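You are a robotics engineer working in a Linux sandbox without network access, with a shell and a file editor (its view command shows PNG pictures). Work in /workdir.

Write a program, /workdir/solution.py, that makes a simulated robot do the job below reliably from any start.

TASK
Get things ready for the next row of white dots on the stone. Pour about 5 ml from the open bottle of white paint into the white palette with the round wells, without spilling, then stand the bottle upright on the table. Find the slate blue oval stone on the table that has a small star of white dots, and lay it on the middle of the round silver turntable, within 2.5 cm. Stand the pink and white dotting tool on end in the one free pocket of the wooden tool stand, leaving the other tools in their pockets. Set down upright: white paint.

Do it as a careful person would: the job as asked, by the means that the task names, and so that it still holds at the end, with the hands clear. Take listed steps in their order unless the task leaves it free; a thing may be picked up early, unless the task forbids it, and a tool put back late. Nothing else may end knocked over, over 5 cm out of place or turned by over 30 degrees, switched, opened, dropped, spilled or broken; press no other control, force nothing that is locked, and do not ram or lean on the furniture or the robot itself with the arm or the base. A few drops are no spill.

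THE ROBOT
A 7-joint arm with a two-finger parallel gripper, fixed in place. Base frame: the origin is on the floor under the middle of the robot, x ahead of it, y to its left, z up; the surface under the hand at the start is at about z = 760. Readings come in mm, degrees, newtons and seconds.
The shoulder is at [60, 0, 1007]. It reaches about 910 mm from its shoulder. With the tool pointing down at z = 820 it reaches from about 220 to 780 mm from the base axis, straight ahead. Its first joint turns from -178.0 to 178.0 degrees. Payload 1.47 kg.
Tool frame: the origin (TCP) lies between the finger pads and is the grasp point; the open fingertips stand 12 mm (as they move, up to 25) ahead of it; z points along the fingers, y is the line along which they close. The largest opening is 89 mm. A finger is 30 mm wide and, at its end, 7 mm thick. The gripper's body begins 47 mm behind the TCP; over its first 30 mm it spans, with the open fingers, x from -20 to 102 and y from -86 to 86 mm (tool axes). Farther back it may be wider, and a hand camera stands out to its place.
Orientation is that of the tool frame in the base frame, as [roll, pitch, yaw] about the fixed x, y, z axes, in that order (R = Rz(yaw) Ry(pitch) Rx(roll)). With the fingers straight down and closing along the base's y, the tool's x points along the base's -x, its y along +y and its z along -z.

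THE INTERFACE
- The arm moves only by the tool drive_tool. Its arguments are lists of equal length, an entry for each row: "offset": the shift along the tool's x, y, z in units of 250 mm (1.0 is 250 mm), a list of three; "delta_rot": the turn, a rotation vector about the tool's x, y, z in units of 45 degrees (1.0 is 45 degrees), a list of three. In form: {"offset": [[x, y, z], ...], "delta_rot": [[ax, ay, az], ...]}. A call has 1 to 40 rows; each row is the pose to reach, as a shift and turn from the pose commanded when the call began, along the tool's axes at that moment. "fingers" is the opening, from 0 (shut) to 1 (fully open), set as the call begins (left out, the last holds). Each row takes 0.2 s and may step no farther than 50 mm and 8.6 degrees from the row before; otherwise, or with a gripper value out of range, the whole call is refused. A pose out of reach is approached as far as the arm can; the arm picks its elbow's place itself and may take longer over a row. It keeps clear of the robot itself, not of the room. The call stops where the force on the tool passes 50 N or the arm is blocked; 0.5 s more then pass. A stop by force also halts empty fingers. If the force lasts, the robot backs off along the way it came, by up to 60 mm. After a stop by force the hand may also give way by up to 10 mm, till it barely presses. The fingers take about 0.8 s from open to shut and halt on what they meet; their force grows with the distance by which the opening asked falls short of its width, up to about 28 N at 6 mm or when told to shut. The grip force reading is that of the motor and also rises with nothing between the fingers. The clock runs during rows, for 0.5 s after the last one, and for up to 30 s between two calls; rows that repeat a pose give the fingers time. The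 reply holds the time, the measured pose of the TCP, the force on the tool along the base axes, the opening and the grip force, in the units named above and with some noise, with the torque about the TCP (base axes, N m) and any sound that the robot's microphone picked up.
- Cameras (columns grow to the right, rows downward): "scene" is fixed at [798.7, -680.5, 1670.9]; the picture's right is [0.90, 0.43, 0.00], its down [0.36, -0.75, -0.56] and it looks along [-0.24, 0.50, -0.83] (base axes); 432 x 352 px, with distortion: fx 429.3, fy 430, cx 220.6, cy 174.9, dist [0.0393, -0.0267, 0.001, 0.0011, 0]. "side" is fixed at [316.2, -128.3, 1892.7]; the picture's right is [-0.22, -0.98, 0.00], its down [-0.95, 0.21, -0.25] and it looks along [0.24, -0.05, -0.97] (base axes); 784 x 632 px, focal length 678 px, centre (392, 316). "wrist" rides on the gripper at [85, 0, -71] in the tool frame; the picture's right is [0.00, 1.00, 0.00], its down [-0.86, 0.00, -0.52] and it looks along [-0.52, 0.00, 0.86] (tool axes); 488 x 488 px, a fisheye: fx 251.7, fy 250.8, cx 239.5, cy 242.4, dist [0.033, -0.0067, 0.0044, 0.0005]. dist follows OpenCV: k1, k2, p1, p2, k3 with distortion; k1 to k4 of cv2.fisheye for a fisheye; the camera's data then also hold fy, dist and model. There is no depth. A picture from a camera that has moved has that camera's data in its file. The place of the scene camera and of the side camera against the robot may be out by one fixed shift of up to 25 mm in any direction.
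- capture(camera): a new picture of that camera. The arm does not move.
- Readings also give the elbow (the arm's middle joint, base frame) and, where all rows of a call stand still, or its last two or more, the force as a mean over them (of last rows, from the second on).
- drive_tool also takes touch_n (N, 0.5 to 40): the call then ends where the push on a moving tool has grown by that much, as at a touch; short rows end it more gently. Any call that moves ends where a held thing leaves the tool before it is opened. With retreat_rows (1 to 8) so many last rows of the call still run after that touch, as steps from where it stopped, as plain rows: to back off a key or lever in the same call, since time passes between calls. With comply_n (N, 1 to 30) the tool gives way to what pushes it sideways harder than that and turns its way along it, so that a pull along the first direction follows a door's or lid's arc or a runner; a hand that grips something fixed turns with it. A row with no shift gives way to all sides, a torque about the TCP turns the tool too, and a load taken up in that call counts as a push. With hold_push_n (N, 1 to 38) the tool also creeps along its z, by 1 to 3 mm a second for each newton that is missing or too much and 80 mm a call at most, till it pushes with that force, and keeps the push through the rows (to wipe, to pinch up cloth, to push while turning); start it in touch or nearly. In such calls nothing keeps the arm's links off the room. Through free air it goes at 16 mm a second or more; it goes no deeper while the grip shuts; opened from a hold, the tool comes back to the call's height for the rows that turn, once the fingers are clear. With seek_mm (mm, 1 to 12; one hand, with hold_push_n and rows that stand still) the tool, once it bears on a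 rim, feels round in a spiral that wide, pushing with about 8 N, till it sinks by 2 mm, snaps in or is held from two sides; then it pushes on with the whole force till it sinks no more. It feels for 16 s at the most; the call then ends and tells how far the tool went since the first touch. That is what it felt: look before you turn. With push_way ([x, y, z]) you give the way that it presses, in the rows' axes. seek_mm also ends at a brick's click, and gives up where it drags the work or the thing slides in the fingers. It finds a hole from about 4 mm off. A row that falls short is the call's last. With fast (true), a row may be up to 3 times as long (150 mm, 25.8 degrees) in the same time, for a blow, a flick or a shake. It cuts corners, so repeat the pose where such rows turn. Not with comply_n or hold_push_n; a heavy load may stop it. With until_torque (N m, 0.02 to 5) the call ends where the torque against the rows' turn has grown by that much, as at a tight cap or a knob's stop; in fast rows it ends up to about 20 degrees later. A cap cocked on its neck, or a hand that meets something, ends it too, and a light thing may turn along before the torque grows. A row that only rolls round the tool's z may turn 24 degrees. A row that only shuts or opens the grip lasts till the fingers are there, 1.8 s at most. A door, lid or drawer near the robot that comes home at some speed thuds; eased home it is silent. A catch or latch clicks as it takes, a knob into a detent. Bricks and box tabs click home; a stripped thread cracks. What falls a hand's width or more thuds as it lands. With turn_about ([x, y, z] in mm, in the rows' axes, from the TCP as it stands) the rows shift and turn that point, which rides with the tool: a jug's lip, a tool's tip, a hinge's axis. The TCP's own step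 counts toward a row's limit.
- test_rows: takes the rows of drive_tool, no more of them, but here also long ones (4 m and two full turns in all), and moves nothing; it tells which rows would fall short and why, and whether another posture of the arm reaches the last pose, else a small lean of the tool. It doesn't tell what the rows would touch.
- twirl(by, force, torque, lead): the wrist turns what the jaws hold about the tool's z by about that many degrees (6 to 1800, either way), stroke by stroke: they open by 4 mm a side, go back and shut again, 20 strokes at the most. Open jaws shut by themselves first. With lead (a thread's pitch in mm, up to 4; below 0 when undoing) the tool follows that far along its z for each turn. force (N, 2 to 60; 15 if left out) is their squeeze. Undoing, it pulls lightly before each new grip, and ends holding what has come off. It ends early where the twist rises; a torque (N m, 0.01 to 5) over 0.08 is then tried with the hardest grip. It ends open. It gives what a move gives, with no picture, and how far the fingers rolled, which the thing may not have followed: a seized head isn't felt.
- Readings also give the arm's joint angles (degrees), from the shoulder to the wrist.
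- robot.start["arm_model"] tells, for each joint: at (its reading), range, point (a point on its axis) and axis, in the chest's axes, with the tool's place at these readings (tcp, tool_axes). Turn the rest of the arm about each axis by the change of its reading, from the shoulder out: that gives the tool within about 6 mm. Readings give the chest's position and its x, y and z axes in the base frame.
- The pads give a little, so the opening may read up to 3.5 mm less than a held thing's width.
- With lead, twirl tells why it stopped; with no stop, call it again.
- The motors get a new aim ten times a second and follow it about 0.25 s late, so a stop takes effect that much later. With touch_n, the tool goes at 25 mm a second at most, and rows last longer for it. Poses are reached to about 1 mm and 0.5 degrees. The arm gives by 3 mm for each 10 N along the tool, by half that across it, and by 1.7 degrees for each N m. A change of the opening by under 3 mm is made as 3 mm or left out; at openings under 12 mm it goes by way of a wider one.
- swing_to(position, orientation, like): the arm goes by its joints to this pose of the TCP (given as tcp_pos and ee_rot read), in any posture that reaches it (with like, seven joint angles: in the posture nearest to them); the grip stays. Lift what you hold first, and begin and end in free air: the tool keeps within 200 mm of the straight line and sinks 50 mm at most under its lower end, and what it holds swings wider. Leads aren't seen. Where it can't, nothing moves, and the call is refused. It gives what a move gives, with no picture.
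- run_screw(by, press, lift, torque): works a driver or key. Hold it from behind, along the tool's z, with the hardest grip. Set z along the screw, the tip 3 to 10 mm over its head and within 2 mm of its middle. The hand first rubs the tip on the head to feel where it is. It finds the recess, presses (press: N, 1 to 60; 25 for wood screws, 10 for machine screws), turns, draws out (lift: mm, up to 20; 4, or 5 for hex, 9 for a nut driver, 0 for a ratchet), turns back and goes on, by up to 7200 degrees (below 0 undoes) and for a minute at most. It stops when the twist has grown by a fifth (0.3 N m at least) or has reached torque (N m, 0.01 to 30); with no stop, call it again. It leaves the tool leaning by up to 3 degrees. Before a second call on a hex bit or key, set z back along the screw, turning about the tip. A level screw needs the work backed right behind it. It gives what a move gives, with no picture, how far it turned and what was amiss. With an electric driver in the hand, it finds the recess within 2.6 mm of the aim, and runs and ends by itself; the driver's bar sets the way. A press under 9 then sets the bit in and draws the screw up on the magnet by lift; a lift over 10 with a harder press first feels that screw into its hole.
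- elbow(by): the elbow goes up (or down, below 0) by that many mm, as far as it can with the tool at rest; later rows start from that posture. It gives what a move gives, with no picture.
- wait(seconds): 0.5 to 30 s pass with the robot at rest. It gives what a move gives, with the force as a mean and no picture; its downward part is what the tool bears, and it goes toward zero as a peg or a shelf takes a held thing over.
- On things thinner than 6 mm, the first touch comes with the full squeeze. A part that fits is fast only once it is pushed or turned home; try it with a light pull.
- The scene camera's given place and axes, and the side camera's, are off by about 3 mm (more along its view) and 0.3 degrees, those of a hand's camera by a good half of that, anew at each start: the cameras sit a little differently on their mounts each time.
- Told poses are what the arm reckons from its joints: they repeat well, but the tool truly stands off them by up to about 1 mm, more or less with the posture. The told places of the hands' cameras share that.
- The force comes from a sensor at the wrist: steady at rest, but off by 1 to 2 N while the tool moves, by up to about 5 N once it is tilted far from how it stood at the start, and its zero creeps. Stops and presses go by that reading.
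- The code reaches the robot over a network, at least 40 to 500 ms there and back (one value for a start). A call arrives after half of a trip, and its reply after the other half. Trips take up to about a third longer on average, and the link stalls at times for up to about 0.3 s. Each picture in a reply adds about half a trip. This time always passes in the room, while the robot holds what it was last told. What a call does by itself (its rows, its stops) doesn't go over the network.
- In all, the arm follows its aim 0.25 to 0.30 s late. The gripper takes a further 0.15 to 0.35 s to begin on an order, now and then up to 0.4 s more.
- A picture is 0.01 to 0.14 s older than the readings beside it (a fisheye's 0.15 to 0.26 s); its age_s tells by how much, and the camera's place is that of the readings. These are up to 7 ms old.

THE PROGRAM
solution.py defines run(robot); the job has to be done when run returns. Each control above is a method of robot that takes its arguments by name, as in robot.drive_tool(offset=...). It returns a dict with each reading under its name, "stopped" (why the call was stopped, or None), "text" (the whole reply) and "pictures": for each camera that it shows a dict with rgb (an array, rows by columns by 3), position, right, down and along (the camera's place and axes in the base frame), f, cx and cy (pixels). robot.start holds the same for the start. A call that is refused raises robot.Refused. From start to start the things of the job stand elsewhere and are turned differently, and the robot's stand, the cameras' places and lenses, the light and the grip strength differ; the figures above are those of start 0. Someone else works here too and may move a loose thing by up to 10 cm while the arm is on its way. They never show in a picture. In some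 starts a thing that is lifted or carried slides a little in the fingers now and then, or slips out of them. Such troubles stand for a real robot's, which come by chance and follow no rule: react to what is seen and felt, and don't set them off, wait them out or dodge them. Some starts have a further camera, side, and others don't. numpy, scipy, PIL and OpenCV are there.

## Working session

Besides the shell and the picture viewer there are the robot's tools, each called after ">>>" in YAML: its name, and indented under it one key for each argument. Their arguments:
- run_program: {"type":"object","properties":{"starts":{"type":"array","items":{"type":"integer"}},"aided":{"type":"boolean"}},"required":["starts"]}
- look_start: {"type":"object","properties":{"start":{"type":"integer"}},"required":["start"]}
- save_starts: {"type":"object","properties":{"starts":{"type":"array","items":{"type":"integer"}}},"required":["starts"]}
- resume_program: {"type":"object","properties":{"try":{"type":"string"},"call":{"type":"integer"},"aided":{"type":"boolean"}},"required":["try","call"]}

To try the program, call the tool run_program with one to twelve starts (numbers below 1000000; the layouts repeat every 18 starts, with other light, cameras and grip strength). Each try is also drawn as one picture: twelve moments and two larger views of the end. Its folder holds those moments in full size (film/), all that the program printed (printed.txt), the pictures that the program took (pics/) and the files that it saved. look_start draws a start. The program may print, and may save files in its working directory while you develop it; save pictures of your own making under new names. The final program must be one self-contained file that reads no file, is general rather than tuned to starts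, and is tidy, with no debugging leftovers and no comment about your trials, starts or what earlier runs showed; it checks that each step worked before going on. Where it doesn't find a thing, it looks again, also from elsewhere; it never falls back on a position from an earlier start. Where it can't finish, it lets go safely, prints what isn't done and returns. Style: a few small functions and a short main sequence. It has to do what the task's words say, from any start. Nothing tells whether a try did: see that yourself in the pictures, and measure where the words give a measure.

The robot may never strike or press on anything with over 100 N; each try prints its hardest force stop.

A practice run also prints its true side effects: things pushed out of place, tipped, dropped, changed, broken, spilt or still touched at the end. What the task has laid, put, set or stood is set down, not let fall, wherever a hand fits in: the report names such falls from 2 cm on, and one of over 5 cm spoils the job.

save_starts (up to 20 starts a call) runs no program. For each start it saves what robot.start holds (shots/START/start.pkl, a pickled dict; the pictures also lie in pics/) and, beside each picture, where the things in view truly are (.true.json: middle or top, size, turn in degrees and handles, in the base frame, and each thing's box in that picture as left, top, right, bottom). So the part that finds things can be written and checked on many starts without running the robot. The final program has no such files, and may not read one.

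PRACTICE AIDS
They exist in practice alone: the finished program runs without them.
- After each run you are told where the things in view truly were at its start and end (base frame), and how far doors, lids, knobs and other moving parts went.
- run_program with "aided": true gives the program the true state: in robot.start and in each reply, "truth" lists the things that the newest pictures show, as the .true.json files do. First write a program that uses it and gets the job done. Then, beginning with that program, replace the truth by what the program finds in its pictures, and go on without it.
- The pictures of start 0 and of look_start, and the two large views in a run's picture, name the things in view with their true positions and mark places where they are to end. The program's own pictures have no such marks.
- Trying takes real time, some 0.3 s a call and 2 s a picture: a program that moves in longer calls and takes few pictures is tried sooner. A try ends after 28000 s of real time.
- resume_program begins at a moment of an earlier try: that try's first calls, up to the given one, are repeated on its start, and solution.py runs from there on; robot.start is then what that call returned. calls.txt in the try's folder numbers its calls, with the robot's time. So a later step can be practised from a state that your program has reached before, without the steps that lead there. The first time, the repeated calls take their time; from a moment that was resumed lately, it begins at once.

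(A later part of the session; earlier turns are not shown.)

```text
truly, parts that move: left table drawer slides from 0 (shut) to 320 (open) mm: 0 at the start, 0 to 0 on the way, 0 at the end; work lamp head turns from -40 (shut) to 40 (open) degrees: -0 at the start, -0 to -0 on the way, -0 at the end; turntable plate turns from 0 (shut) to 360 (open) degrees: -0 at the start, -0 to -0 on the way, -0 at the end
'yaw': -90.0}, {'name': 'slate blue oval stone', 'centre': [531.0, -38.0, 770.0], 'size': [53.0, 83.0, 18.0], 'yaw': -87.0, 'tilt': 0, 'foot_top_z': [761.0, 779.0]}, {'name': 'turntable top', 'top': [580.0, -320.0, 793.0], 'size': [120.0, 120.0], 'yaw': -90.0}, {'name': 'pink and white dotting tool', 'centre': [703.0, -106.0, 766.0], 'size': [136.0, 10.0, 10.0], 'yaw': 4.0, 'tilt': 11, 'foot_top_z': [759.0, 772.0]}, {'name': 'free tool stand pocket', 'top': [862.0, -158.0, 768.0], 'size': [13.0, 13.0], 'yaw': -90.0}, {'name': 'paint bottle cap', 'centre': [410.0, 200.0, 767.0], 'size': [23.0, 23.0, 15.0], 'yaw': -90.0, 'tilt': 0, 'foot_top_z': [760.0, 775.0]}, {'name': 'blue paint pot', 'centre': [610.0, 200.0, 774.0], 'size': [48.0, 47.0, 28.0], 'yaw': -90.0, 'tilt': 0, 'foot_top_z': [760.0, 788.0]}, {'name': 'paper towel', 'centre': [638.0, -38.0, 760.0], 'corners': [[787.0, 93.0, 760.0], [507.0, 110.0, 760.0], [489.0, -169.0, 760.0], [769.0, -187.0, 760.0]], 'top_z': 760.0, 'own_corners': [[507.0, 110.0, 760.0], [489.0, -169.0, 760.0], [769.0, -187.0, 760.0], [787.0, 93.0, 760.0]], 'lies_open': 1.0}, {'name': 'small mixing cup', 'centre': [545.0, 295.0, 780.0], 'size': [48.0, 47.0, 40.0], 'yaw': -90.0, 'tilt': 0, 'foot_top_z': [760.0, 800.0]}, {'name': 'work lamp head', 'centre': [860.0, -3.0, 1171.0], 'handles': [[808.0, -5.0, 1171.0]], 'moves': 'turns',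 'axis': [0.0, -1.0, 0.0], 'pivot': [860.0, -5.0, 1172.0], 'now': -0.0, 'shut_open': [-40.0, 40.0]}, {'name': 'paint bottle cap', 'centre': [750.0, 240.0, 856.0], 'size': [23.0, 23.0, 15.0], 'yaw': -105.0, 'tilt': 0, 'foot_top_z': [848.0, 863.0]}, {'name': 'pink pot lid', 'centre': [650.0, 285.0, 784.0], 'size': [54.0, 54.0, 10.0], 'yaw': -90.0, 'tilt': 0, 'foot_top_z': [779.0, 789.0]}, {'name': 'pink paint pot', 'centre': [650.0, 285.0, 773.0], 'size': [46.0, 46.0, 25.0], 'yaw': -90.0, 'tilt': 0, 'foot_top_z': [760.0, 785.0]}], 'pictures': {}}
ov1 [-0.1 -0.4 -0.4] [ -7.4 -31.7  -9.7 130.5  -7.2  60.8   5.9]
ov2 [-0.2  0.1  1.6] [ 25.7 -40.   12.3 129.5   9.1  84.7  -9.8]
bottle [ 0.4 -0.2 -0.3] [  46.6  -16.   -26.3  134.6   17.8   68.9 -115.7]
palette [1.2 0.4 0.8] [ 5.300e+00  1.700e+01  0.000e+00  1.128e+02 -1.000e-01  2.510e+01
 -1.000e-01]
stone [ 0.7  0.2 -0.9] [ -0.3 -18.2  -4.8 154.   -3.8  19.1   2.6]
tool [-0.8 -0.5  0.3] [ -1.7  14.1  -7.9 117.1   4.5  23.9  -3.1]
turntable [-0.5 -0.3  0.5] [-13.    7.5 -18.7 126.6   5.1  21.2  -3.6]
pocket [0.4 0.6 0.2] [-6.7 33.5 -4.2 98.4 10.2  8.4 -7.9]

start 5: the program ran to its end; ended at 34 s after 22 calls; force stops 0; side effects: none; picture: runs/008_start5/film.png
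truly, at the start (base frame, mm): white paint bottle middle [368.0, 210.0, 810.0], turned 5.0 degrees; paint palette middle [563.0, 359.0, 766.0], turned -176.0 degrees; craft table top [670.0, 200.0, 760.0], turned -90.0 degrees; slate blue oval stone middle [710.0, 342.0, 770.0], turned -87.0 degrees; turntable top top [630.0, -70.0, 793.0], turned -90.0 degrees; pink and white dotting tool middle [753.0, 144.0, 766.0], turned 4.0 degrees; free tool stand pocket top [912.0, 92.0, 768.0], turned -90.0 degrees; turntable plate middle [630.0, -70.0, 788.0], turned to -0.0 degrees (shut 0.0, open 360.0); black round stone middle [600.0, -230.0, 770.0], turned -82.0 degrees; teal oval stone middle [595.0, -330.0, 769.0], turned -10.0 degrees; varnish brush middle [675.0, -300.0, 765.0], turned 91.0 degrees
truly, at the end (base frame, mm): white paint bottle middle [368.0, 210.0, 810.0], turned 5.0 degrees; paint palette middle [563.0, 359.0, 766.0], turned -176.0 degrees; craft table top [670.0, 200.0, 760.0], turned -90.0 degrees; slate blue oval stone middle [710.0, 342.0, 770.0], turned -87.0 degrees; turntable top top [630.0, -70.0, 793.0], turned -90.0 degrees; pink and white dotting tool middle [753.0, 144.0, 766.0], turned 4.0 degrees; free tool stand pocket top [912.0, 92.0, 768.0], turned -90.0 degrees; green and white dotting tool middle [914.0, 124.0, 836.0], turned -43.0 degrees; purple and white dotting tool middle [914.0, 158.0, 836.0], turned -43.0 degrees; blue dotting rod middle [948.0, 92.0, 828.0], turned -90.0 degrees; green dotting rod middle [948.0, 126.0, 828.0], turned -90.0 degrees; yellow and white dotting tool middle [914.0, 192.0, 836.0], turned -43.0 degrees; yellow dotting rod middle [948.0, 160.0, 828.0], turned -90.0 degrees; rinsing water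 cup middle [800.0, -35.0, 798.0], turned -90.0 degrees; wooden tool stand middle [930.0, 160.0, 786.0], turned -90.0 degrees; cotton swab middle [735.0, 15.0, 762.0], turned -86.0 degrees
truly, parts that move: turntable plate turns from 0 (shut) to 360 (open) degrees: -0 at the start, -0 to -0 on the way, -0 at the end
2 at its end (1 is at the shoulder); short by 245.0 mm and 0.0 degrees; no clear posture reaches the last pose from here)', 'truth': [{'name': 'white paint bottle', 'centre': [368.0, 210.0, 810.0], 'size': [34.0, 34.0, 100.0], 'yaw': 5.0, 'tilt': 0, 'foot_top_z': [760.0, 860.0]}, {'name': 'paint palette', 'centre': [563.0, 359.0, 766.0], 'size': [91.0, 133.0, 12.0], 'yaw': -176.0, 'tilt': 1, 'foot_top_z': [760.0, 773.0]}, {'name': 'craft table', 'top': [670.0, 200.0, 760.0], 'size': [1460.0, 760.0], 'yaw': -90.0}, {'name': 'slate blue oval stone', 'centre': [710.0, 342.0, 770.0], 'size': [53.0, 83.0, 18.0], 'yaw': -87.0, 'tilt': 0, 'foot_top_z': [760.0, 779.0]}, {'name': 'turntable top', 'top': [630.0, -70.0, 793.0], 'size': [120.0, 120.0], 'yaw': -90.0}, {'name': 'pink and white dotting tool', 'centre': [753.0, 144.0, 766.0], 'size': [136.0, 10.0, 10.0], 'yaw': 4.0, 'tilt': 11, 'foot_top_z': [759.0, 772.0]}, {'name': 'free tool stand pocket', 'top': [912.0, 92.0, 768.0], 'size': [13.0, 13.0], 'yaw': -90.0}, {'name': 'turntable plate', 'centre': [630.0, -70.0, 788.0], 'handles': [[561.0, -70.0, 788.0]], 'moves': 'turns', 'axis': [0.0, 0.0, 1.0], 'pivot': [630.0, -70.0, 785.0], 'now': -0.0, 'shut_open': [0.0, 360.0]}, {'name': 'cotton swab', 'centre': [691.0, 15.0, 762.0], 'size': [75.0, 5.0, 5.0], 'yaw': -100.0, 'tilt': 9, 'foot_top_z': [760.0, 765.0]}, {'name': 'cotton swab', 'centre': [713.0, 15.0, 762.0], 'size': [75.0, 5.0, 5.0], 'yaw': -93.0, 'tilt':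 9, 'foot_top_z': [760.0, 765.0]}, {'name': 'paper towel', 'centre': [688.0, 212.0, 760.0], 'corners': [[837.0, 343.0, 760.0], [557.0, 360.0, 760.0], [540.0, 81.0, 760.0], [819.0, 63.0, 760.0]], 'top_z': 760.0, 'own_corners': [[557.0, 360.0, 760.0], [540.0, 81.0, 760.0], [819.0, 63.0, 760.0], [837.0, 343.0, 760.0]], 'lies_open': 1.0}, {'name': 'cotton swab', 'centre': [735.0, 15.0, 762.0], 'size': [75.0, 5.0, 5.0], 'yaw': -86.0, 'tilt': 9, 'foot_top_z': [760.0, 765.0]}], 'pictures': {}}
ov1 [-0.8 -0.2 -0.1] [ -6.5 -31.8 -10.3 130.4  -7.7  61.2   6.3]
ov2 [-0.8 -0.4 -0.2] [ 25.2 -39.9  12.7 129.6   9.2  84.9 -10.1]
bottle [1.4 0.6 1.3] [  43.4  -13.3  -27.8  132.    18.9   68.4 -115.8]
palette [-0.2  0.4 -1. ] [ 19.6   8.9  16.  124.7  -5.8  21.9   3.9]
stone [-0.1 -0.2 -0.3] [18.7 29.2 10.5 95.1 -9.  31.3  5.5]
tool [-0.5 -0.4  1.2] [  6.8  23.8   5.5 102.8  -4.4  28.5   2.8]
turntable [-1.4  0.4 -0.3] [ -4.    0.7  -3.  134.5  -0.4  19.7   0.9]
pocket [-0.6  0.8 -0.2] [ 4.4 40.5  2.1 86.5 -3.4 13.1  2.1]

start 6: the program ran to its end; ended at 43 s after 22 calls; force stops 0; side effects: none; picture: runs/008_start6/film.png
truly, at the start (base frame, mm): white paint bottle middle [238.0, 85.0, 810.0], turned 101.0 degrees; paint palette middle [752.0, 202.0, 767.0], turned -69.0 degrees; craft table top [620.0, 100.0, 760.0], turned -90.0 degrees; slate blue oval stone middle [517.0, 194.0, 770.0], turned -87.0 degrees; turntable top top [580.0, -170.0, 793.0], turned -90.0 degrees; pink and white dotting tool middle [703.0, 44.0, 766.0], turned 4.0 degrees; free tool stand pocket top [862.0, -8.0, 768.0], turned -90.0 degrees; turntable plate middle [580.0, -170.0, 788.0], turned to -0.0 degrees (shut 0.0, open 360.0); paper towel middle [638.0, 112.0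, 760.0], its own corners [[507.0, 260.0, 760.0], [489.0, -19.0, 760.0], [769.0, -37.0, 760.0], [787.0, 243.0, 760.0]], 100% lying open; painting turntable middle [580.0, -170.0, 770.0], turned -90.0 degrees; cotton swab middle [641.0, -85.0, 762.0], turned -100.0 degrees; cotton swab middle [663.0, -85.0, 762.0], turned -93.0 degrees; paint bottle cap middle [410.0, 350.0, 767.0], turned -90.0 degrees; cotton swab middle [685.0, -85.0, 762.0], turned -86.0 degrees
truly, at the end (base frame, mm): white paint bottle middle [238.0, 85.0, 810.0], turned 101.0 degrees; paint palette middle [752.0, 202.0, 767.0], turned -69.0 degrees; craft table top [620.0, 100.0, 760.0], turned -90.0 degrees; slate blue oval stone middle [517.0, 194.0, 770.0], turned -87.0 degrees; turntable top top [580.0, -170.0, 793.0], turned -90.0 degrees; pink and white dotting tool middle [703.0, 44.0, 766.0], turned 4.0 degrees; free tool stand pocket top [862.0, -8.0, 768.0], turned -90.0 degrees; green and white dotting tool middle [864.0, 24.0, 836.0], turned -43.0 degrees; purple and white dotting tool middle [864.0, 58.0, 836.0], turned -43.0 degrees; blue dotting rod middle [898.0, -8.0, 828.0], turned -90.0 degrees; green dotting rod middle [898.0, 26.0, 828.0], turned -90.0 degrees; yellow and white dotting tool middle [864.0, 92.0, 836.0], turned -43.0 degrees; yellow dotting rod middle [898.0, 60.0, 828.0], turned -90.0 degrees; rinsing water cup middle [750.0, -135.0, 798.0], turned -90.0 degrees; teal and white dotting tool middle [864.0, 126.0, 836.0], turned -47.0 degrees; wooden tool stand middle [880.0, 60.0, 786.0], turned -90.0 degrees
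truly, parts that move: turntable plate turns from 0 (shut) to 360 (open) degrees: -0 at the start, -0 to -0 on the way, -0 at the end; work lamp head turns from -40 (shut) to 40 (open) degrees: -0 at the start, -0 to -0 on the way, -0 at the end
me': 'slate blue oval stone', 'centre': [517.0, 194.0, 770.0], 'size': [53.0, 83.0, 18.0], 'yaw': -87.0, 'tilt': 0, 'foot_top_z': [760.0, 779.0]}, {'name': 'turntable top', 'top': [580.0, -170.0, 793.0], 'size': [120.0, 120.0], 'yaw': -90.0}, {'name': 'pink and white dotting tool', 'centre': [703.0, 44.0, 766.0], 'size': [136.0, 10.0, 10.0], 'yaw': 4.0, 'tilt': 11, 'foot_top_z': [759.0, 772.0]}, {'name': 'free tool stand pocket', 'top': [862.0, -8.0, 768.0], 'size': [13.0, 13.0], 'yaw': -90.0}, {'name': 'paper towel', 'centre': [638.0, 112.0, 760.0], 'corners': [[787.0, 243.0, 760.0], [507.0, 260.0, 760.0], [489.0, -19.0, 760.0], [769.0, -37.0, 760.0]], 'top_z': 760.0, 'own_corners': [[507.0, 260.0, 760.0], [489.0, -19.0, 760.0], [769.0, -37.0, 760.0], [787.0, 243.0, 760.0]], 'lies_open': 1.0}, {'name': 'turntable plate', 'centre': [580.0, -170.0, 788.0], 'handles': [[511.0, -170.0, 788.0]], 'moves': 'turns', 'axis': [0.0, 0.0, 1.0], 'pivot': [580.0, -170.0, 785.0], 'now': -0.0, 'shut_open': [0.0, 360.0]}, {'name': 'cotton swab', 'centre': [641.0, -85.0, 762.0], 'size': [75.0, 5.0, 5.0], 'yaw': -100.0, 'tilt': 9, 'foot_top_z': [760.0, 765.0]}, {'name': 'work lamp head', 'centre': [860.0, 147.0, 1171.0], 'handles': [[808.0, 145.0, 1171.0]], 'moves': 'turns', 'axis': [0.0, -1.0, 0.0], 'pivot': [860.0, 145.0, 1172.0], 'now': -0.0, 'shut_open': [-40.0, 40.0]}, {'name': 'cotton swab', 'centre': [663.0, -85.0, 762.0], 'size': [75.0, 5.0, 5.0], 'yaw': -93.0, 'tilt': 9, 'foot_top_z': [760.0, 765.0]}, {'name': 'painting turntable', 'centre':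 [580.0, -170.0, 770.0], 'size': [112.0, 112.0, 20.0], 'yaw': -90.0, 'tilt': 0, 'foot_top_z': [760.0, 780.0]}, {'name': 'paint bottle cap', 'centre': [410.0, 350.0, 767.0], 'size': [23.0, 23.0, 15.0], 'yaw': -90.0, 'tilt': 0, 'foot_top_z': [760.0, 775.0]}, {'name': 'cotton swab', 'centre': [685.0, -85.0, 762.0], 'size': [75.0, 5.0, 5.0], 'yaw': -86.0, 'tilt': 9, 'foot_top_z': [760.0, 765.0]}], 'pictures': {}}
ov1 [-1.1  0.   0.3] [ -6.5 -31.9 -10.3 130.4  -7.8  61.2   6.5]
ov2 [-0.9 -1.2  0.8] [ 25.3 -40.4  12.5 129.8   9.3  84.7 -10.2]
bottle [0.5 0.6 0.2] [ 38.  -60.7 -39.6 156.3  -9.1  81.9 -96.8]
palette [-0.4 -1.6 -0.2] [14.9 26.1  1.3 99.3 -0.6 29.7  0.2]
stone [ 0.2  1.6 -0.2] [ 18.2 -13.4   5.3 149.4   2.   18.8  -0.9]
tool [ 0.2 -0.4  0.1] [  7.7  13.   -3.9 118.5   2.2  23.7  -1.8]
turntable [-0.4  0.4 -0.5] [ -2.8  -4.1 -15.5 140.1  -2.9  18.6   2.3]
pocket [-0.1  0.  -0.6] [  4.1  30.9  -4.4 102.9   9.    6.4  -6.8]

start 7: the program ran to its end; ended at 41 s after 22 calls; force stops 0; side effects: none; picture: runs/008_start7/film.png
truly, at the start (base frame, mm): white paint bottle middle [434.0, 166.0, 810.0], turned 71.0 degrees; paint palette middle [618.0, 272.0, 767.0], turned 49.0 degrees; craft table top [620.0, 150.0, 760.0], turned -90.0 degrees; slate blue oval stone middle [766.0, 263.0, 770.0], turned -87.0 degrees; turntable top top [580.0, -120.0, 793.0], turned -90.0 degrees; pink and white dotting tool middle [703.0, 94.0, 766.0], turned 4.0 degrees; free tool stand pocket top [862.0, 42.0, 768.0], turned -90.0 degrees; turntable plate middle [580.0, -120.0, 788.0], turned to -0.0 degrees (shut 0.0, open 360.0); cotton swab middle [641.0, -35.0, 762.0], turned -100.0 degrees; cotton swab middle [663.0, -35.0, 762.0], turned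 -93.0 degrees; black round stone middle [550.0, -280.0, 770.0], turned -82.0 degrees; cotton swab middle [685.0, -35.0, 762.0], turned -86.0 degrees; rinsing water cup middle [750.0, -85.0, 798.0], turned -90.0 degrees; paper towel middle [638.0, 162.0, 760.0], its own corners [[507.0, 310.0, 760.0], [489.0, 31.0, 760.0], [769.0, 13.0, 760.0], [787.0, 293.0, 760.0]], 100% lying open; varnish brush middle [625.0, -350.0, 765.0], turned 91.0 degrees; teal oval stone middle [545.0, -380.0, 769.0], turned -10.0 degrees
truly, at the end (base frame, mm): white paint bottle middle [434.0, 166.0, 810.0], turned 71.0 degrees; paint palette middle [618.0, 272.0, 767.0], turned 49.0 degrees; craft table top [620.0, 150.0, 760.0], turned -90.0 degrees; slate blue oval stone middle [766.0, 263.0, 770.0], turned -87.0 degrees; turntable top top [580.0, -120.0, 793.0], turned -90.0 degrees; pink and white dotting tool middle [703.0, 94.0, 766.0], turned 4.0 degrees; free tool stand pocket top [862.0, 42.0, 768.0], turned -90.0 degrees; green and white dotting tool middle [864.0, 74.0, 836.0], turned -43.0 degrees; purple and white dotting tool middle [864.0, 108.0, 836.0], turned -43.0 degrees; blue dotting rod middle [898.0, 42.0, 828.0], turned -90.0 degrees; green dotting rod middle [898.0, 76.0, 828.0], turned -90.0 degrees; yellow and white dotting tool middle [864.0, 142.0, 836.0], turned -43.0 degrees; yellow dotting rod middle [898.0, 110.0, 828.0], turned -90.0 degrees; rinsing water cup middle [750.0, -85.0, 798.0], turned -90.0 degrees; wooden tool stand middle [880.0, 110.0, 786.0], turned -90.0 degrees; teal and white dotting tool middle [864.0, 176.0, 836.0], turned -47.0 degrees
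truly, parts that move: turntable plate turns from 0 (shut) to 360 (open) degrees: -0 at the start, -0 to -0 on the way, -0 at the end; work lamp head turns from -40 (shut) to 40 (open) degrees: -0 at the start, -0 to -0 on the way, -0 at the end
aw': 71.0, 'tilt': 0, 'foot_top_z': [760.0, 860.0]}, {'name': 'paint palette', 'centre': [618.0, 272.0, 767.0], 'size': [91.0, 133.0, 12.0], 'yaw': 49.0, 'tilt': 0, 'foot_top_z': [761.0, 773.0]}, {'name': 'craft table', 'top': [620.0, 150.0, 760.0], 'size': [1460.0, 760.0], 'yaw': -90.0}, {'name': 'slate blue oval stone', 'centre': [766.0, 263.0, 770.0], 'size': [53.0, 83.0, 18.0], 'yaw': -87.0, 'tilt': 0, 'foot_top_z': [760.0, 779.0]}, {'name': 'turntable top', 'top': [580.0, -120.0, 793.0], 'size': [120.0, 120.0], 'yaw': -90.0}, {'name': 'pink and white dotting tool', 'centre': [703.0, 94.0, 766.0], 'size': [136.0, 10.0, 10.0], 'yaw': 4.0, 'tilt': 11, 'foot_top_z': [759.0, 772.0]}, {'name': 'free tool stand pocket', 'top': [862.0, 42.0, 768.0], 'size': [13.0, 13.0], 'yaw': -90.0}, {'name': 'turntable plate', 'centre': [580.0, -120.0, 788.0], 'handles': [[511.0, -120.0, 788.0]], 'moves': 'turns', 'axis': [0.0, 0.0, 1.0], 'pivot': [580.0, -120.0, 785.0], 'now': -0.0, 'shut_open': [0.0, 360.0]}, {'name': 'paper towel', 'centre': [638.0, 162.0, 760.0], 'corners': [[787.0, 293.0, 760.0], [507.0, 310.0, 760.0], [489.0, 31.0, 760.0], [769.0, 13.0, 760.0]], 'top_z': 760.0, 'own_corners': [[507.0, 310.0, 760.0], [489.0, 31.0, 760.0], [769.0, 13.0, 760.0], [787.0, 293.0, 760.0]], 'lies_open': 1.0}, {'name': 'cotton swab', 'centre': [641.0, -35.0, 762.0], 'size': [75.0, 5.0, 5.0], 'yaw': -100.0, 'tilt': 9, 'foot_top_z': [760.0, 765.0]}, {'name': 'cotton swab', 'centre': [663.0, -35.0, 762.0], 'size': [75.0, 5.0, 5.0], 'yaw': -93.0, 'tilt':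 9, 'foot_top_z': [760.0, 765.0]}, {'name': 'cotton swab', 'centre': [685.0, -35.0, 762.0], 'size': [75.0, 5.0, 5.0], 'yaw': -86.0, 'tilt': 9, 'foot_top_z': [760.0, 765.0]}, {'name': 'work lamp head', 'centre': [860.0, 197.0, 1171.0], 'handles': [[808.0, 195.0, 1171.0]], 'moves': 'turns', 'axis': [0.0, -1.0, 0.0], 'pivot': [860.0, 195.0, 1172.0], 'now': -0.0, 'shut_open': [-40.0, 40.0]}], 'pictures': {}}
ov1 [ 0.6 -0.1 -1.1] [ -5.9 -31.7 -10.9 130.4  -7.8  60.8   6.3]
ov2 [ 0.7 -0.2 -0.2] [ 25.6 -39.6  12.6 129.4   8.8  84.8  -9.8]
bottle [ 0.1 -0.5 -0. ] [  38.5   -6.1  -32.3  125.3   22.    69.  -116.8]
palette [ 0.4 -0.3 -0.4] [ 16.2   9.2   9.8 123.9  -3.6  22.3   2.5]
stone [-0.4 -0.7  0.4] [15.5 32.4  6.  89.6 -5.7 33.3  3.7]
tool [0.3 0.1 0.2] [  5.7  13.9   2.7 117.5  -1.5  23.5   0.9]
turntable [-0.9  0.3 -0.1] [ -5.   -6.5  -8.1 142.5  -2.7  18.9   2.4]
pocket [ 0.2  0.9 -0.1] [  2.7  30.9   0.3 102.7  -0.7   6.5   0.5]

start 8: the program ran to its end; ended at 34 s after 22 calls; force stops 0; side effects: none; picture: runs/008_start8/film.png
truly, at the start (base frame, mm): white paint bottle middle [431.0, 351.0, 810.0], turned -100.0 degrees; paint palette middle [724.0, 189.0, 767.0], turned 112.0 degrees; craft table top [620.0, 150.0, 760.0], turned -90.0 degrees; slate blue oval stone middle [527.0, 163.0, 770.0], turned -87.0 degrees; turntable top top [580.0, -120.0, 793.0], turned -90.0 degrees; pink and white dotting tool middle [703.0, 94.0, 766.0], turned 4.0 degrees; free tool stand pocket top [862.0, 42.0, 768.0], turned -90.0 degrees; paint bottle cap middle [410.0, 400.0, 767.0], turned -90.0 degrees; small mixing cup middle [545.0, 495.0, 780.0], turned -90.0 degrees
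truly, at the end (base frame, mm): white paint bottle middle [431.0, 351.0, 810.0], turned -100.0 degrees; paint palette middle [724.0, 189.0, 767.0], turned 112.0 degrees; craft table top [620.0, 150.0, 760.0], turned -90.0 degrees; slate blue oval stone middle [527.0, 163.0, 770.0], turned -87.0 degrees; turntable top top [580.0, -120.0, 793.0], turned -90.0 degrees; pink and white dotting tool middle [703.0, 94.0, 766.0], turned 4.0 degrees; free tool stand pocket top [862.0, 42.0, 768.0], turned -90.0 degrees; green and white dotting tool middle [864.0, 74.0, 836.0], turned -43.0 degrees; purple and white dotting tool middle [864.0, 108.0, 836.0], turned -43.0 degrees; blue dotting rod middle [898.0, 42.0, 828.0], turned -90.0 degrees; green dotting rod middle [898.0, 76.0, 828.0], turned -90.0 degrees; yellow and white dotting tool middle [864.0, 142.0, 836.0], turned -43.0 degrees; yellow dotting rod middle [898.0, 110.0, 828.0], turned -90.0 degrees; rinsing water cup middle [750.0, -85.0, 798.0], turned -90.0 degrees; wooden tool stand middle [880.0, 110.0, 786.0], turned -90.0 degrees; teal and white dotting tool middle [864.0, 176.0, 836.0], turned -47.0 degrees
truly, parts that move: turntable plate turns from 0 (shut) to 360 (open) degrees: -0 at the start, -0 to -0 on the way, -0 at the end; work lamp head turns from -40 (shut) to 40 (open) degrees: -0 at the start, -0 to -0 on the way, -0 at the end
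t': 0, 'foot_top_z': [761.0, 773.0]}, {'name': 'craft table', 'top': [620.0, 150.0, 760.0], 'size': [1460.0, 760.0], 'yaw': -90.0}, {'name': 'slate blue oval stone', 'centre': [527.0, 163.0, 770.0], 'size': [53.0, 83.0, 18.0], 'yaw': -87.0, 'tilt': 0, 'foot_top_z': [761.0, 779.0]}, {'name': 'turntable top', 'top': [580.0, -120.0, 793.0], 'size': [120.0, 120.0], 'yaw': -90.0}, {'name': 'pink and white dotting tool', 'centre': [703.0, 94.0, 766.0], 'size': [136.0, 10.0, 10.0], 'yaw': 4.0, 'tilt': 11, 'foot_top_z': [759.0, 772.0]}, {'name': 'free tool stand pocket', 'top': [862.0, 42.0, 768.0], 'size': [13.0, 13.0], 'yaw': -90.0}, {'name': 'turntable plate', 'centre': [580.0, -120.0, 788.0], 'handles': [[511.0, -120.0, 788.0]], 'moves': 'turns', 'axis': [0.0, 0.0, 1.0], 'pivot': [580.0, -120.0, 785.0], 'now': -0.0, 'shut_open': [0.0, 360.0]}, {'name': 'paper towel', 'centre': [638.0, 162.0, 760.0], 'corners': [[787.0, 293.0, 760.0], [507.0, 310.0, 760.0], [489.0, 31.0, 760.0], [769.0, 13.0, 760.0]], 'top_z': 760.0, 'own_corners': [[507.0, 310.0, 760.0], [489.0, 31.0, 760.0], [769.0, 13.0, 760.0], [787.0, 293.0, 760.0]], 'lies_open': 1.0}, {'name': 'cotton swab', 'centre': [641.0, -35.0, 762.0], 'size': [75.0, 5.0, 5.0], 'yaw': -100.0, 'tilt': 9, 'foot_top_z': [760.0, 765.0]}, {'name': 'painting turntable', 'centre': [580.0, -120.0, 770.0], 'size': [112.0, 112.0, 20.0], 'yaw': -90.0, 'tilt': 0, 'foot_top_z': [760.0, 780.0]}, {'name': 'cotton swab', 'centre': [663.0, -35.0, 762.0], 'size': [75.0, 5.0, 5.0], 'yaw': -93.0, 'tilt': 9, 'foot_top_z': [760.0, 765.0]}, {'name': 'cotton swab', 'centre': [685.0, -35.0, 762.0], 'size': [75.0, 5.0, 5.0], 'yaw': -86.0, 'tilt': 9, 'foot_top_z': [760.0, 765.0]}, {'name': 'work lamp head', 'centre': [860.0, 197.0, 1171.0], 'handles': [[808.0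, 195.0, 1171.0]], 'moves': 'turns', 'axis': [0.0, -1.0, 0.0], 'pivot': [860.0, 195.0, 1172.0], 'now': -0.0, 'shut_open': [-40.0, 40.0]}], 'pictures': {}}
ov1 [ 0.   0.5 -0.8] [ -7.5 -31.7  -9.7 130.5  -6.8  60.9   5.3]
ov2 [-0.6 -0.2 -0.4] [ 25.5 -40.   12.7 129.6   8.9  84.7 -10. ]
bottle [-0.8 -0.6 -1.2] [  34.4   13.    -7.2  103.8   27.    72.6 -116.3]
palette [-0.6  0.5  0.5] [ 11.8  20.8   4.4 107.5  -2.8  26.8   1.8]
stone [ 0.4  0.7 -1. ] [ 12.9 -13.7   6.8 149.7   3.6  19.   -2.4]
tool [0.7 0.3 0.4] [  6.8  13.9   1.6 117.4  -1.1  23.6   0.8]
turntable [-1.   0.2 -0. ] [ -4.4  -6.6  -8.8 142.5  -2.9  19.1   2.3]
pocket [-0.1  0.6 -0.2] [  3.   30.8   0.2 102.9   1.5   6.3  -1.3]

start 9: the program ran to its end; ended at 38 s after 22 calls; force stops 0; side effects: none; picture: runs/008_start9/film.png
truly, at the start (base frame, mm): white paint bottle middle [461.0, 548.0, 810.0], turned 165.0 degrees; paint palette middle [542.0, 266.0, 767.0], turned -103.0 degrees; craft table top [620.0, 250.0, 760.0], turned -90.0 degrees; slate blue oval stone middle [521.0, 402.0, 769.0], turned -87.0 degrees; turntable top top [580.0, -20.0, 793.0], turned -90.0 degrees; pink and white dotting tool middle [703.0, 194.0, 766.0], turned 4.0 degrees; free tool stand pocket top [862.0, 142.0, 768.0], turned -90.0 degrees; paint bottle cap middle [410.0, 500.0, 767.0], turned -90.0 degrees
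truly, at the end (base frame, mm): white paint bottle middle [461.0, 548.0, 810.0], turned 165.0 degrees; paint palette middle [542.0, 266.0, 767.0], turned -103.0 degrees; craft table top [620.0, 250.0, 760.0], turned -90.0 degrees; slate blue oval stone middle [521.0, 402.0, 769.0], turned -87.0 degrees; turntable top top [580.0, -20.0, 793.0], turned -90.0 degrees; pink and white dotting tool middle [703.0, 194.0, 766.0], turned 4.0 degrees; free tool stand pocket top [862.0, 142.0, 768.0], turned -90.0 degrees; green and white dotting tool middle [864.0, 174.0, 836.0], turned -43.0 degrees; purple and white dotting tool middle [864.0, 208.0, 836.0], turned -43.0 degrees; blue dotting rod middle [898.0, 142.0, 828.0], turned -90.0 degrees; green dotting rod middle [898.0, 176.0, 828.0], turned -90.0 degrees; rinsing water cup middle [750.0, 15.0, 798.0], turned -90.0 degrees; yellow and white dotting tool middle [864.0, 242.0, 836.0], turned -43.0 degrees; yellow dotting rod middle [898.0, 210.0, 828.0], turned -90.0 degrees; cotton swab middle [685.0, 65.0, 762.0], turned -86.0 degrees; wooden tool stand middle [880.0, 210.0, 786.0], turned -90.0 degrees
truly, parts that move: turntable plate turns from 0 (shut) to 360 (open) degrees: -0 at the start, -0 to -0 on the way, -0 at the end
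lette', 'centre': [542.0, 266.0, 767.0], 'size': [91.0, 133.0, 12.0], 'yaw': -103.0, 'tilt': 0, 'foot_top_z': [761.0, 773.0]}, {'name': 'craft table', 'top': [620.0, 250.0, 760.0], 'size': [1460.0, 760.0], 'yaw': -90.0}, {'name': 'slate blue oval stone', 'centre': [521.0, 402.0, 769.0], 'size': [53.0, 83.0, 18.0], 'yaw': -87.0, 'tilt': 0, 'foot_top_z': [760.0, 779.0]}, {'name': 'turntable top', 'top': [580.0, -20.0, 793.0], 'size': [120.0, 120.0], 'yaw': -90.0}, {'name': 'pink and white dotting tool', 'centre': [703.0, 194.0, 766.0], 'size': [136.0, 10.0, 10.0], 'yaw': 4.0, 'tilt': 11, 'foot_top_z': [759.0, 772.0]}, {'name': 'free tool stand pocket', 'top': [862.0, 142.0, 768.0], 'size': [13.0, 13.0], 'yaw': -90.0}, {'name': 'turntable plate', 'centre': [580.0, -20.0, 788.0], 'handles': [[511.0, -20.0, 788.0]], 'moves': 'turns', 'axis': [0.0, 0.0, 1.0], 'pivot': [580.0, -20.0, 785.0], 'now': -0.0, 'shut_open': [0.0, 360.0]}, {'name': 'cotton swab', 'centre': [641.0, 65.0, 762.0], 'size': [75.0, 5.0, 5.0], 'yaw': -100.0, 'tilt': 9, 'foot_top_z': [760.0, 765.0]}, {'name': 'cotton swab', 'centre': [663.0, 65.0, 762.0], 'size': [75.0, 5.0, 5.0], 'yaw': -93.0, 'tilt': 9, 'foot_top_z': [760.0, 765.0]}, {'name': 'cotton swab', 'centre': [685.0, 65.0, 762.0], 'size': [75.0, 5.0, 5.0], 'yaw': -86.0, 'tilt': 9, 'foot_top_z': [760.0, 765.0]}, {'name': 'black round stone', 'centre': [550.0, -180.0, 770.0], 'size': [62.0, 62.0, 20.0], 'yaw': -82.0, 'tilt': 0, 'foot_top_z': [760.0, 780.0]}, {'name': 'rinsing water cup', 'centre': [750.0, 15.0, 798.0], 'size': [76.0, 74.0, 75.0], 'yaw': -90.0, 'tilt': 0, 'foot_top_z': [760.0, 835.0]}, {'name': 'paper towel', 'centre': [638.0, 262.0, 760.0], 'corners': [[787.0, 393.0, 760.0], [507.0, 410.0, 760.0], [490.0, 131.0, 760.0], [769.0, 113.0,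 760.0]], 'top_z': 760.0, 'own_corners': [[507.0, 410.0, 760.0], [490.0, 131.0, 760.0], [769.0, 113.0, 760.0], [787.0, 393.0, 760.0]], 'lies_open': 1.0}], 'pictures': {}}
ov1 [-1.2  0.   0.6] [ -6.3 -31.9 -10.5 130.3  -7.8  61.4   6.2]
ov2 [0.5 0.2 0.2] [ 25.3 -39.5  12.6 129.2   9.2  85.  -10.1]
bottle [ 1.  -1.2  0.3] [ 36.5  57.7  14.3  34.3  12.4  92.7 -98.7]
palette [ 1.4  0.4 -0.2] [ 13.7  -3.1  15.3 138.7   1.7  19.3  -1.3]
stone [ 0.3 -0.2 -0. ] [ 20.3   7.9  20.8 126.   -7.4  21.7   5.6]
tool [ 0.  -0.2 -0. ] [  8.4  17.7   8.8 112.2  -5.7  25.3   4. ]
turntable [-0.3 -0.2 -1.6] [ -2.4  -8.6   0.2 145.    0.3  18.7  -0.4]
pocket [ 0.3 -0.1  1.3] [ 7.1 32.8  2.8 99.4 -6.   7.9  4.8]

start 11: the program ran to its end; ended at 35 s after 22 calls; force stops 0; side effects: none; picture: runs/008_start11/film.png
truly, at the start (base frame, mm): white paint bottle middle [428.0, 313.0, 810.0], turned -76.0 degrees; paint palette middle [576.0, 287.0, 767.0], turned -101.0 degrees; craft table top [620.0, 200.0, 760.0], turned -90.0 degrees; slate blue oval stone middle [780.0, 261.0, 769.0], turned -87.0 degrees; turntable top top [580.0, -70.0, 793.0], turned -90.0 degrees; pink and white dotting tool middle [703.0, 144.0, 766.0], turned 4.0 degrees; free tool stand pocket top [862.0, 92.0, 768.0], turned -90.0 degrees; paint bottle cap middle [410.0, 450.0, 767.0], turned -90.0 degrees; small mixing cup middle [545.0, 545.0, 780.0], turned -90.0 degrees; blue paint pot middle [610.0, 450.0, 774.0], turned -90.0 degrees; left table drawer middle [419.0, 580.0, 659.0], slid to 0.0 (shut 0.0, open 320.0)
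truly, at the end (base frame, mm): white paint bottle middle [428.0, 313.0, 810.0], turned -76.0 degrees; paint palette middle [576.0, 287.0, 767.0], turned -101.0 degrees; craft table top [620.0, 200.0, 760.0], turned -90.0 degrees; slate blue oval stone middle [780.0, 261.0, 769.0], turned -87.0 degrees; turntable top top [580.0, -70.0, 793.0], turned -90.0 degrees; pink and white dotting tool middle [703.0, 144.0, 766.0], turned 4.0 degrees; free tool stand pocket top [862.0, 92.0, 768.0], turned -90.0 degrees; green and white dotting tool middle [864.0, 124.0, 836.0], turned -43.0 degrees; purple and white dotting tool middle [864.0, 158.0, 836.0], turned -43.0 degrees; blue dotting rod middle [898.0, 92.0, 828.0], turned -90.0 degrees; green dotting rod middle [898.0, 126.0, 828.0], turned -90.0 degrees; yellow and white dotting tool middle [864.0, 192.0, 836.0], turned -43.0 degrees; rinsing water cup middle [750.0, -35.0, 798.0], turned -90.0 degrees; yellow dotting rod middle [898.0, 160.0, 828.0], turned -90.0 degrees; wooden tool stand middle [880.0, 160.0, 786.0], turned -90.0 degrees; cotton swab middle [685.0, 15.0, 762.0], turned -86.0 degrees
truly, parts that move: left table drawer slides from 0 (shut) to 320 (open) mm: 0 at the start, 0 to 0 on the way, 0 at the end; turntable plate turns from 0 (shut) to 360 (open) degrees: -0 at the start, -0 to -0 on the way, -0 at the end; work lamp head turns from -40 (shut) to 40 (open) degrees: -0 at the start, -0 to -0 on the way, -0 at the end
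me': 'slate blue oval stone', 'centre': [780.0, 261.0, 769.0], 'size': [53.0, 83.0, 18.0], 'yaw': -87.0, 'tilt': 1, 'foot_top_z': [760.0, 779.0]}, {'name': 'turntable top', 'top': [580.0, -70.0, 793.0], 'size': [120.0, 120.0], 'yaw': -90.0}, {'name': 'pink and white dotting tool', 'centre': [703.0, 144.0, 766.0], 'size': [136.0, 10.0, 10.0], 'yaw': 4.0, 'tilt': 11, 'foot_top_z': [759.0, 772.0]}, {'name': 'free tool stand pocket', 'top': [862.0, 92.0, 768.0], 'size': [13.0, 13.0], 'yaw': -90.0}, {'name': 'turntable plate', 'centre': [580.0, -70.0, 788.0], 'handles': [[511.0, -70.0, 788.0]], 'moves': 'turns', 'axis': [0.0, 0.0, 1.0], 'pivot': [580.0, -70.0, 785.0], 'now': -0.0, 'shut_open': [0.0, 360.0]}, {'name': 'painting turntable', 'centre': [580.0, -70.0, 770.0], 'size': [112.0, 112.0, 20.0], 'yaw': -90.0, 'tilt': 0, 'foot_top_z': [760.0, 780.0]}, {'name': 'cotton swab', 'centre': [641.0, 15.0, 762.0], 'size': [75.0, 5.0, 5.0], 'yaw': -100.0, 'tilt': 9, 'foot_top_z': [760.0, 765.0]}, {'name': 'cotton swab', 'centre': [663.0, 15.0, 762.0], 'size': [75.0, 5.0, 5.0], 'yaw': -93.0, 'tilt': 9, 'foot_top_z': [760.0, 765.0]}, {'name': 'paper towel', 'centre': [638.0, 212.0, 760.0], 'corners': [[787.0, 343.0, 760.0], [507.0, 360.0, 760.0], [490.0, 81.0, 760.0], [769.0, 63.0, 760.0]], 'top_z': 760.0, 'own_corners': [[507.0, 360.0, 760.0], [490.0, 81.0, 760.0], [769.0, 63.0, 760.0], [787.0, 343.0, 760.0]], 'lies_open': 1.0}, {'name': 'cotton swab', 'centre': [685.0, 15.0, 762.0], 'size': [75.0, 5.0, 5.0], 'yaw': -86.0, 'tilt': 9, 'foot_top_z': [760.0, 765.0]}, {'name': 'rinsing water cup', 'centre': [750.0, -35.0, 798.0], 'size': [76.0, 74.0, 75.0], 'yaw': -90.0, 'tilt': 0, 'foot_top_z': [760.0, 835.0]}, {'name': 'work lamp head', 'centre': [860.0, 247.0, 1171.0], 'handles': [[808.0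, 245.0, 1171.0]], 'moves': 'turns', 'axis': [0.0, -1.0, 0.0], 'pivot': [860.0, 245.0, 1172.0], 'now': -0.0, 'shut_open': [-40.0, 40.0]}], 'pictures': {}}
ov1 [ 0.3 -0.1  0.1] [ -6.7 -31.5 -10.  130.1  -7.7  61.3   6.3]
ov2 [-0.3 -0.3 -0.5] [ 24.9 -40.2  13.  129.8   9.2  84.5 -10. ]
bottle [ 0.   0.  -0.1] [  35.1    8.5  -11.6  109.5   27.    72.2 -117.8]
palette [ 0.7 -0.4  0.2] [ 16.8   3.9  12.1 130.5  -2.   20.8   1.2]
stone [-0.6  0.1  0.8] [15.5 34.9  5.7 85.6 -6.2 34.7  4. ]
tool [ 0.6 -0.4 -0.6] [  7.3  15.6   5.3 115.2  -1.5  24.2   0.6]
turntable [-0.5  0.   0.5] [ -2.9  -8.2  -4.9 144.3  -2.4  18.7   2. ]
pocket [ 0.5  0.4 -1.3] [  5.4  31.8   1.  101.3  -3.5   7.3   2.9]

start 12: the program ran to its end; ended at 33 s after 22 calls; force stops 0; side effects: none; picture: runs/008_start12/film.png
truly, at the start (base frame, mm): white paint bottle middle [292.0, 279.0, 810.0], turned 158.0 degrees; paint palette middle [670.0, 258.0, 767.0], turned -58.0 degrees; craft table top [620.0, 150.0, 760.0], turned -90.0 degrees; slate blue oval stone middle [511.0, 77.0, 770.0], turned -87.0 degrees; turntable top top [580.0, -120.0, 793.0], turned -90.0 degrees; pink and white dotting tool middle [703.0, 94.0, 766.0], turned 4.0 degrees; free tool stand pocket top [862.0, 42.0, 768.0], turned -90.0 degrees; turntable plate middle [580.0, -120.0, 788.0], turned to -0.0 degrees (shut 0.0, open 360.0); black round stone middle [550.0, -280.0, 770.0], turned -82.0 degrees; teal oval stone middle [545.0, -380.0, 769.0], turned -10.0 degrees; varnish brush middle [625.0, -350.0, 765.0], turned 91.0 degrees; cotton swab middle [641.0, -35.0, 762.0], turned -100.0 degrees; cotton swab middle [663.0, -35.0, 762.0], turned -93.0 degrees; cotton swab middle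 [685.0, -35.0, 762.0], turned -86.0 degrees
truly, at the end (base frame, mm): white paint bottle middle [292.0, 279.0, 810.0], turned 158.0 degrees; paint palette middle [670.0, 258.0, 767.0], turned -58.0 degrees; craft table top [620.0, 150.0, 760.0], turned -90.0 degrees; slate blue oval stone middle [511.0, 77.0, 770.0], turned -87.0 degrees; turntable top top [580.0, -120.0, 793.0], turned -90.0 degrees; pink and white dotting tool middle [703.0, 94.0, 766.0], turned 4.0 degrees; free tool stand pocket top [862.0, 42.0, 768.0], turned -90.0 degrees; green and white dotting tool middle [864.0, 74.0, 836.0], turned -43.0 degrees; purple and white dotting tool middle [864.0, 108.0, 836.0], turned -43.0 degrees; blue dotting rod middle [898.0, 42.0, 828.0], turned -90.0 degrees; green dotting rod middle [898.0, 76.0, 828.0], turned -90.0 degrees; yellow and white dotting tool middle [864.0, 142.0, 836.0], turned -43.0 degrees; yellow dotting rod middle [898.0, 110.0, 828.0], turned -90.0 degrees; rinsing water cup middle [750.0, -85.0, 798.0], turned -90.0 degrees; wooden tool stand middle [880.0, 110.0, 786.0], turned -90.0 degrees; teal and white dotting tool middle [864.0, 176.0, 836.0], turned -47.0 degrees
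truly, parts that move: turntable plate turns from 0 (shut) to 360 (open) degrees: -0 at the start, -0 to -0 on the way, -0 at the end; work lamp head turns from -40 (shut) to 40 (open) degrees: -0 at the start, -0 to -0 on the way, -0 at the end
.0, 'tilt': 0, 'foot_top_z': [760.0, 860.0]}, {'name': 'paint palette', 'centre': [670.0, 258.0, 767.0], 'size': [91.0, 133.0, 12.0], 'yaw': -58.0, 'tilt': 0, 'foot_top_z': [761.0, 773.0]}, {'name': 'craft table', 'top': [620.0, 150.0, 760.0], 'size': [1460.0, 760.0], 'yaw': -90.0}, {'name': 'slate blue oval stone', 'centre': [511.0, 77.0, 770.0], 'size': [53.0, 83.0, 18.0], 'yaw': -87.0, 'tilt': 0, 'foot_top_z': [760.0, 779.0]}, {'name': 'turntable top', 'top': [580.0, -120.0, 793.0], 'size': [120.0, 120.0], 'yaw': -90.0}, {'name': 'pink and white dotting tool', 'centre': [703.0, 94.0, 766.0], 'size': [136.0, 10.0, 10.0], 'yaw': 4.0, 'tilt': 11, 'foot_top_z': [759.0, 772.0]}, {'name': 'free tool stand pocket', 'top': [862.0, 42.0, 768.0], 'size': [13.0, 13.0], 'yaw': -90.0}, {'name': 'turntable plate', 'centre': [580.0, -120.0, 788.0], 'handles': [[511.0, -120.0, 788.0]], 'moves': 'turns', 'axis': [0.0, 0.0, 1.0], 'pivot': [580.0, -120.0, 785.0], 'now': -0.0, 'shut_open': [0.0, 360.0]}, {'name': 'paper towel', 'centre': [638.0, 162.0, 760.0], 'corners': [[787.0, 293.0, 760.0], [507.0, 311.0, 760.0], [489.0, 31.0, 760.0], [769.0, 13.0, 760.0]], 'top_z': 760.0, 'own_corners': [[507.0, 311.0, 760.0], [489.0, 31.0, 760.0], [769.0, 13.0, 760.0], [787.0, 293.0, 760.0]], 'lies_open': 1.0}, {'name': 'cotton swab', 'centre': [641.0, -35.0, 762.0], 'size': [75.0, 5.0, 5.0], 'yaw': -100.0, 'tilt': 9, 'foot_top_z': [760.0, 765.0]}, {'name': 'cotton swab', 'centre': [663.0, -35.0, 762.0], 'size': [75.0, 5.0, 5.0], 'yaw': -93.0, 'tilt': 9, 'foot_top_z':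 [760.0, 765.0]}, {'name': 'cotton swab', 'centre': [685.0, -35.0, 762.0], 'size': [75.0, 5.0, 5.0], 'yaw': -86.0, 'tilt': 9, 'foot_top_z': [760.0, 765.0]}, {'name': 'work lamp head', 'centre': [860.0, 197.0, 1171.0], 'handles': [[808.0, 195.0, 1171.0]], 'moves': 'turns', 'axis': [0.0, -1.0, 0.0], 'pivot': [860.0, 195.0, 1172.0], 'now': -0.0, 'shut_open': [-40.0, 40.0]}], 'pictures': {}}
ov1 [0.  0.6 1.1] [ -6.3 -31.6 -10.5 130.   -7.6  61.5   6.2]
ov2 [-0.  -0.3  0.5] [ 25.3 -40.1  12.7 129.6   9.2  84.7  -9.9]
bottle [ 0.  -0.1  0.2] [  49.5  -14.   -19.1  133.4   20.3   69.8 -117.8]
palette [-0.6 -0.2 -1.3] [ 12.3  16.3  10.9 114.4  -6.6  24.8   4.4]
stone [ 0.2 -0.1 -0.1] [  6.4 -21.7   3.8 156.6   3.8  20.1  -2.9]
tool [ 0.4 -0.1  0.1] [  4.4  13.9   3.9 117.5  -1.7  23.5   1. ]
turntable [-1.3  0.4  0.7] [ -6.1  -6.7  -7.  142.7  -2.4  18.8   2.1]
pocket [-0.3  0.2 -2. ] [  2.6  31.1   0.4 102.5  -1.9   7.    1.8]
```

```bash
cd /workdir; ls runs runs/*start12
```

```text
runs:
002_start0
003_start0
004_start10
005_start10
007_start28
007_start46
007_start64
007_start82
008_start0
008_start1
008_start11
008_start12
008_start2
008_start3
008_start4
008_start5
008_start6
008_start7
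008_start8
008_start9

runs/008_start12:
bottle.pkl
calls.txt
film
film.png
ov0.pkl
ov1.pkl
ov2.pkl
palette.pkl
pics
pocket.pkl
printed.txt
solution.py
stone.pkl
tool.pkl
turntable.pkl
```

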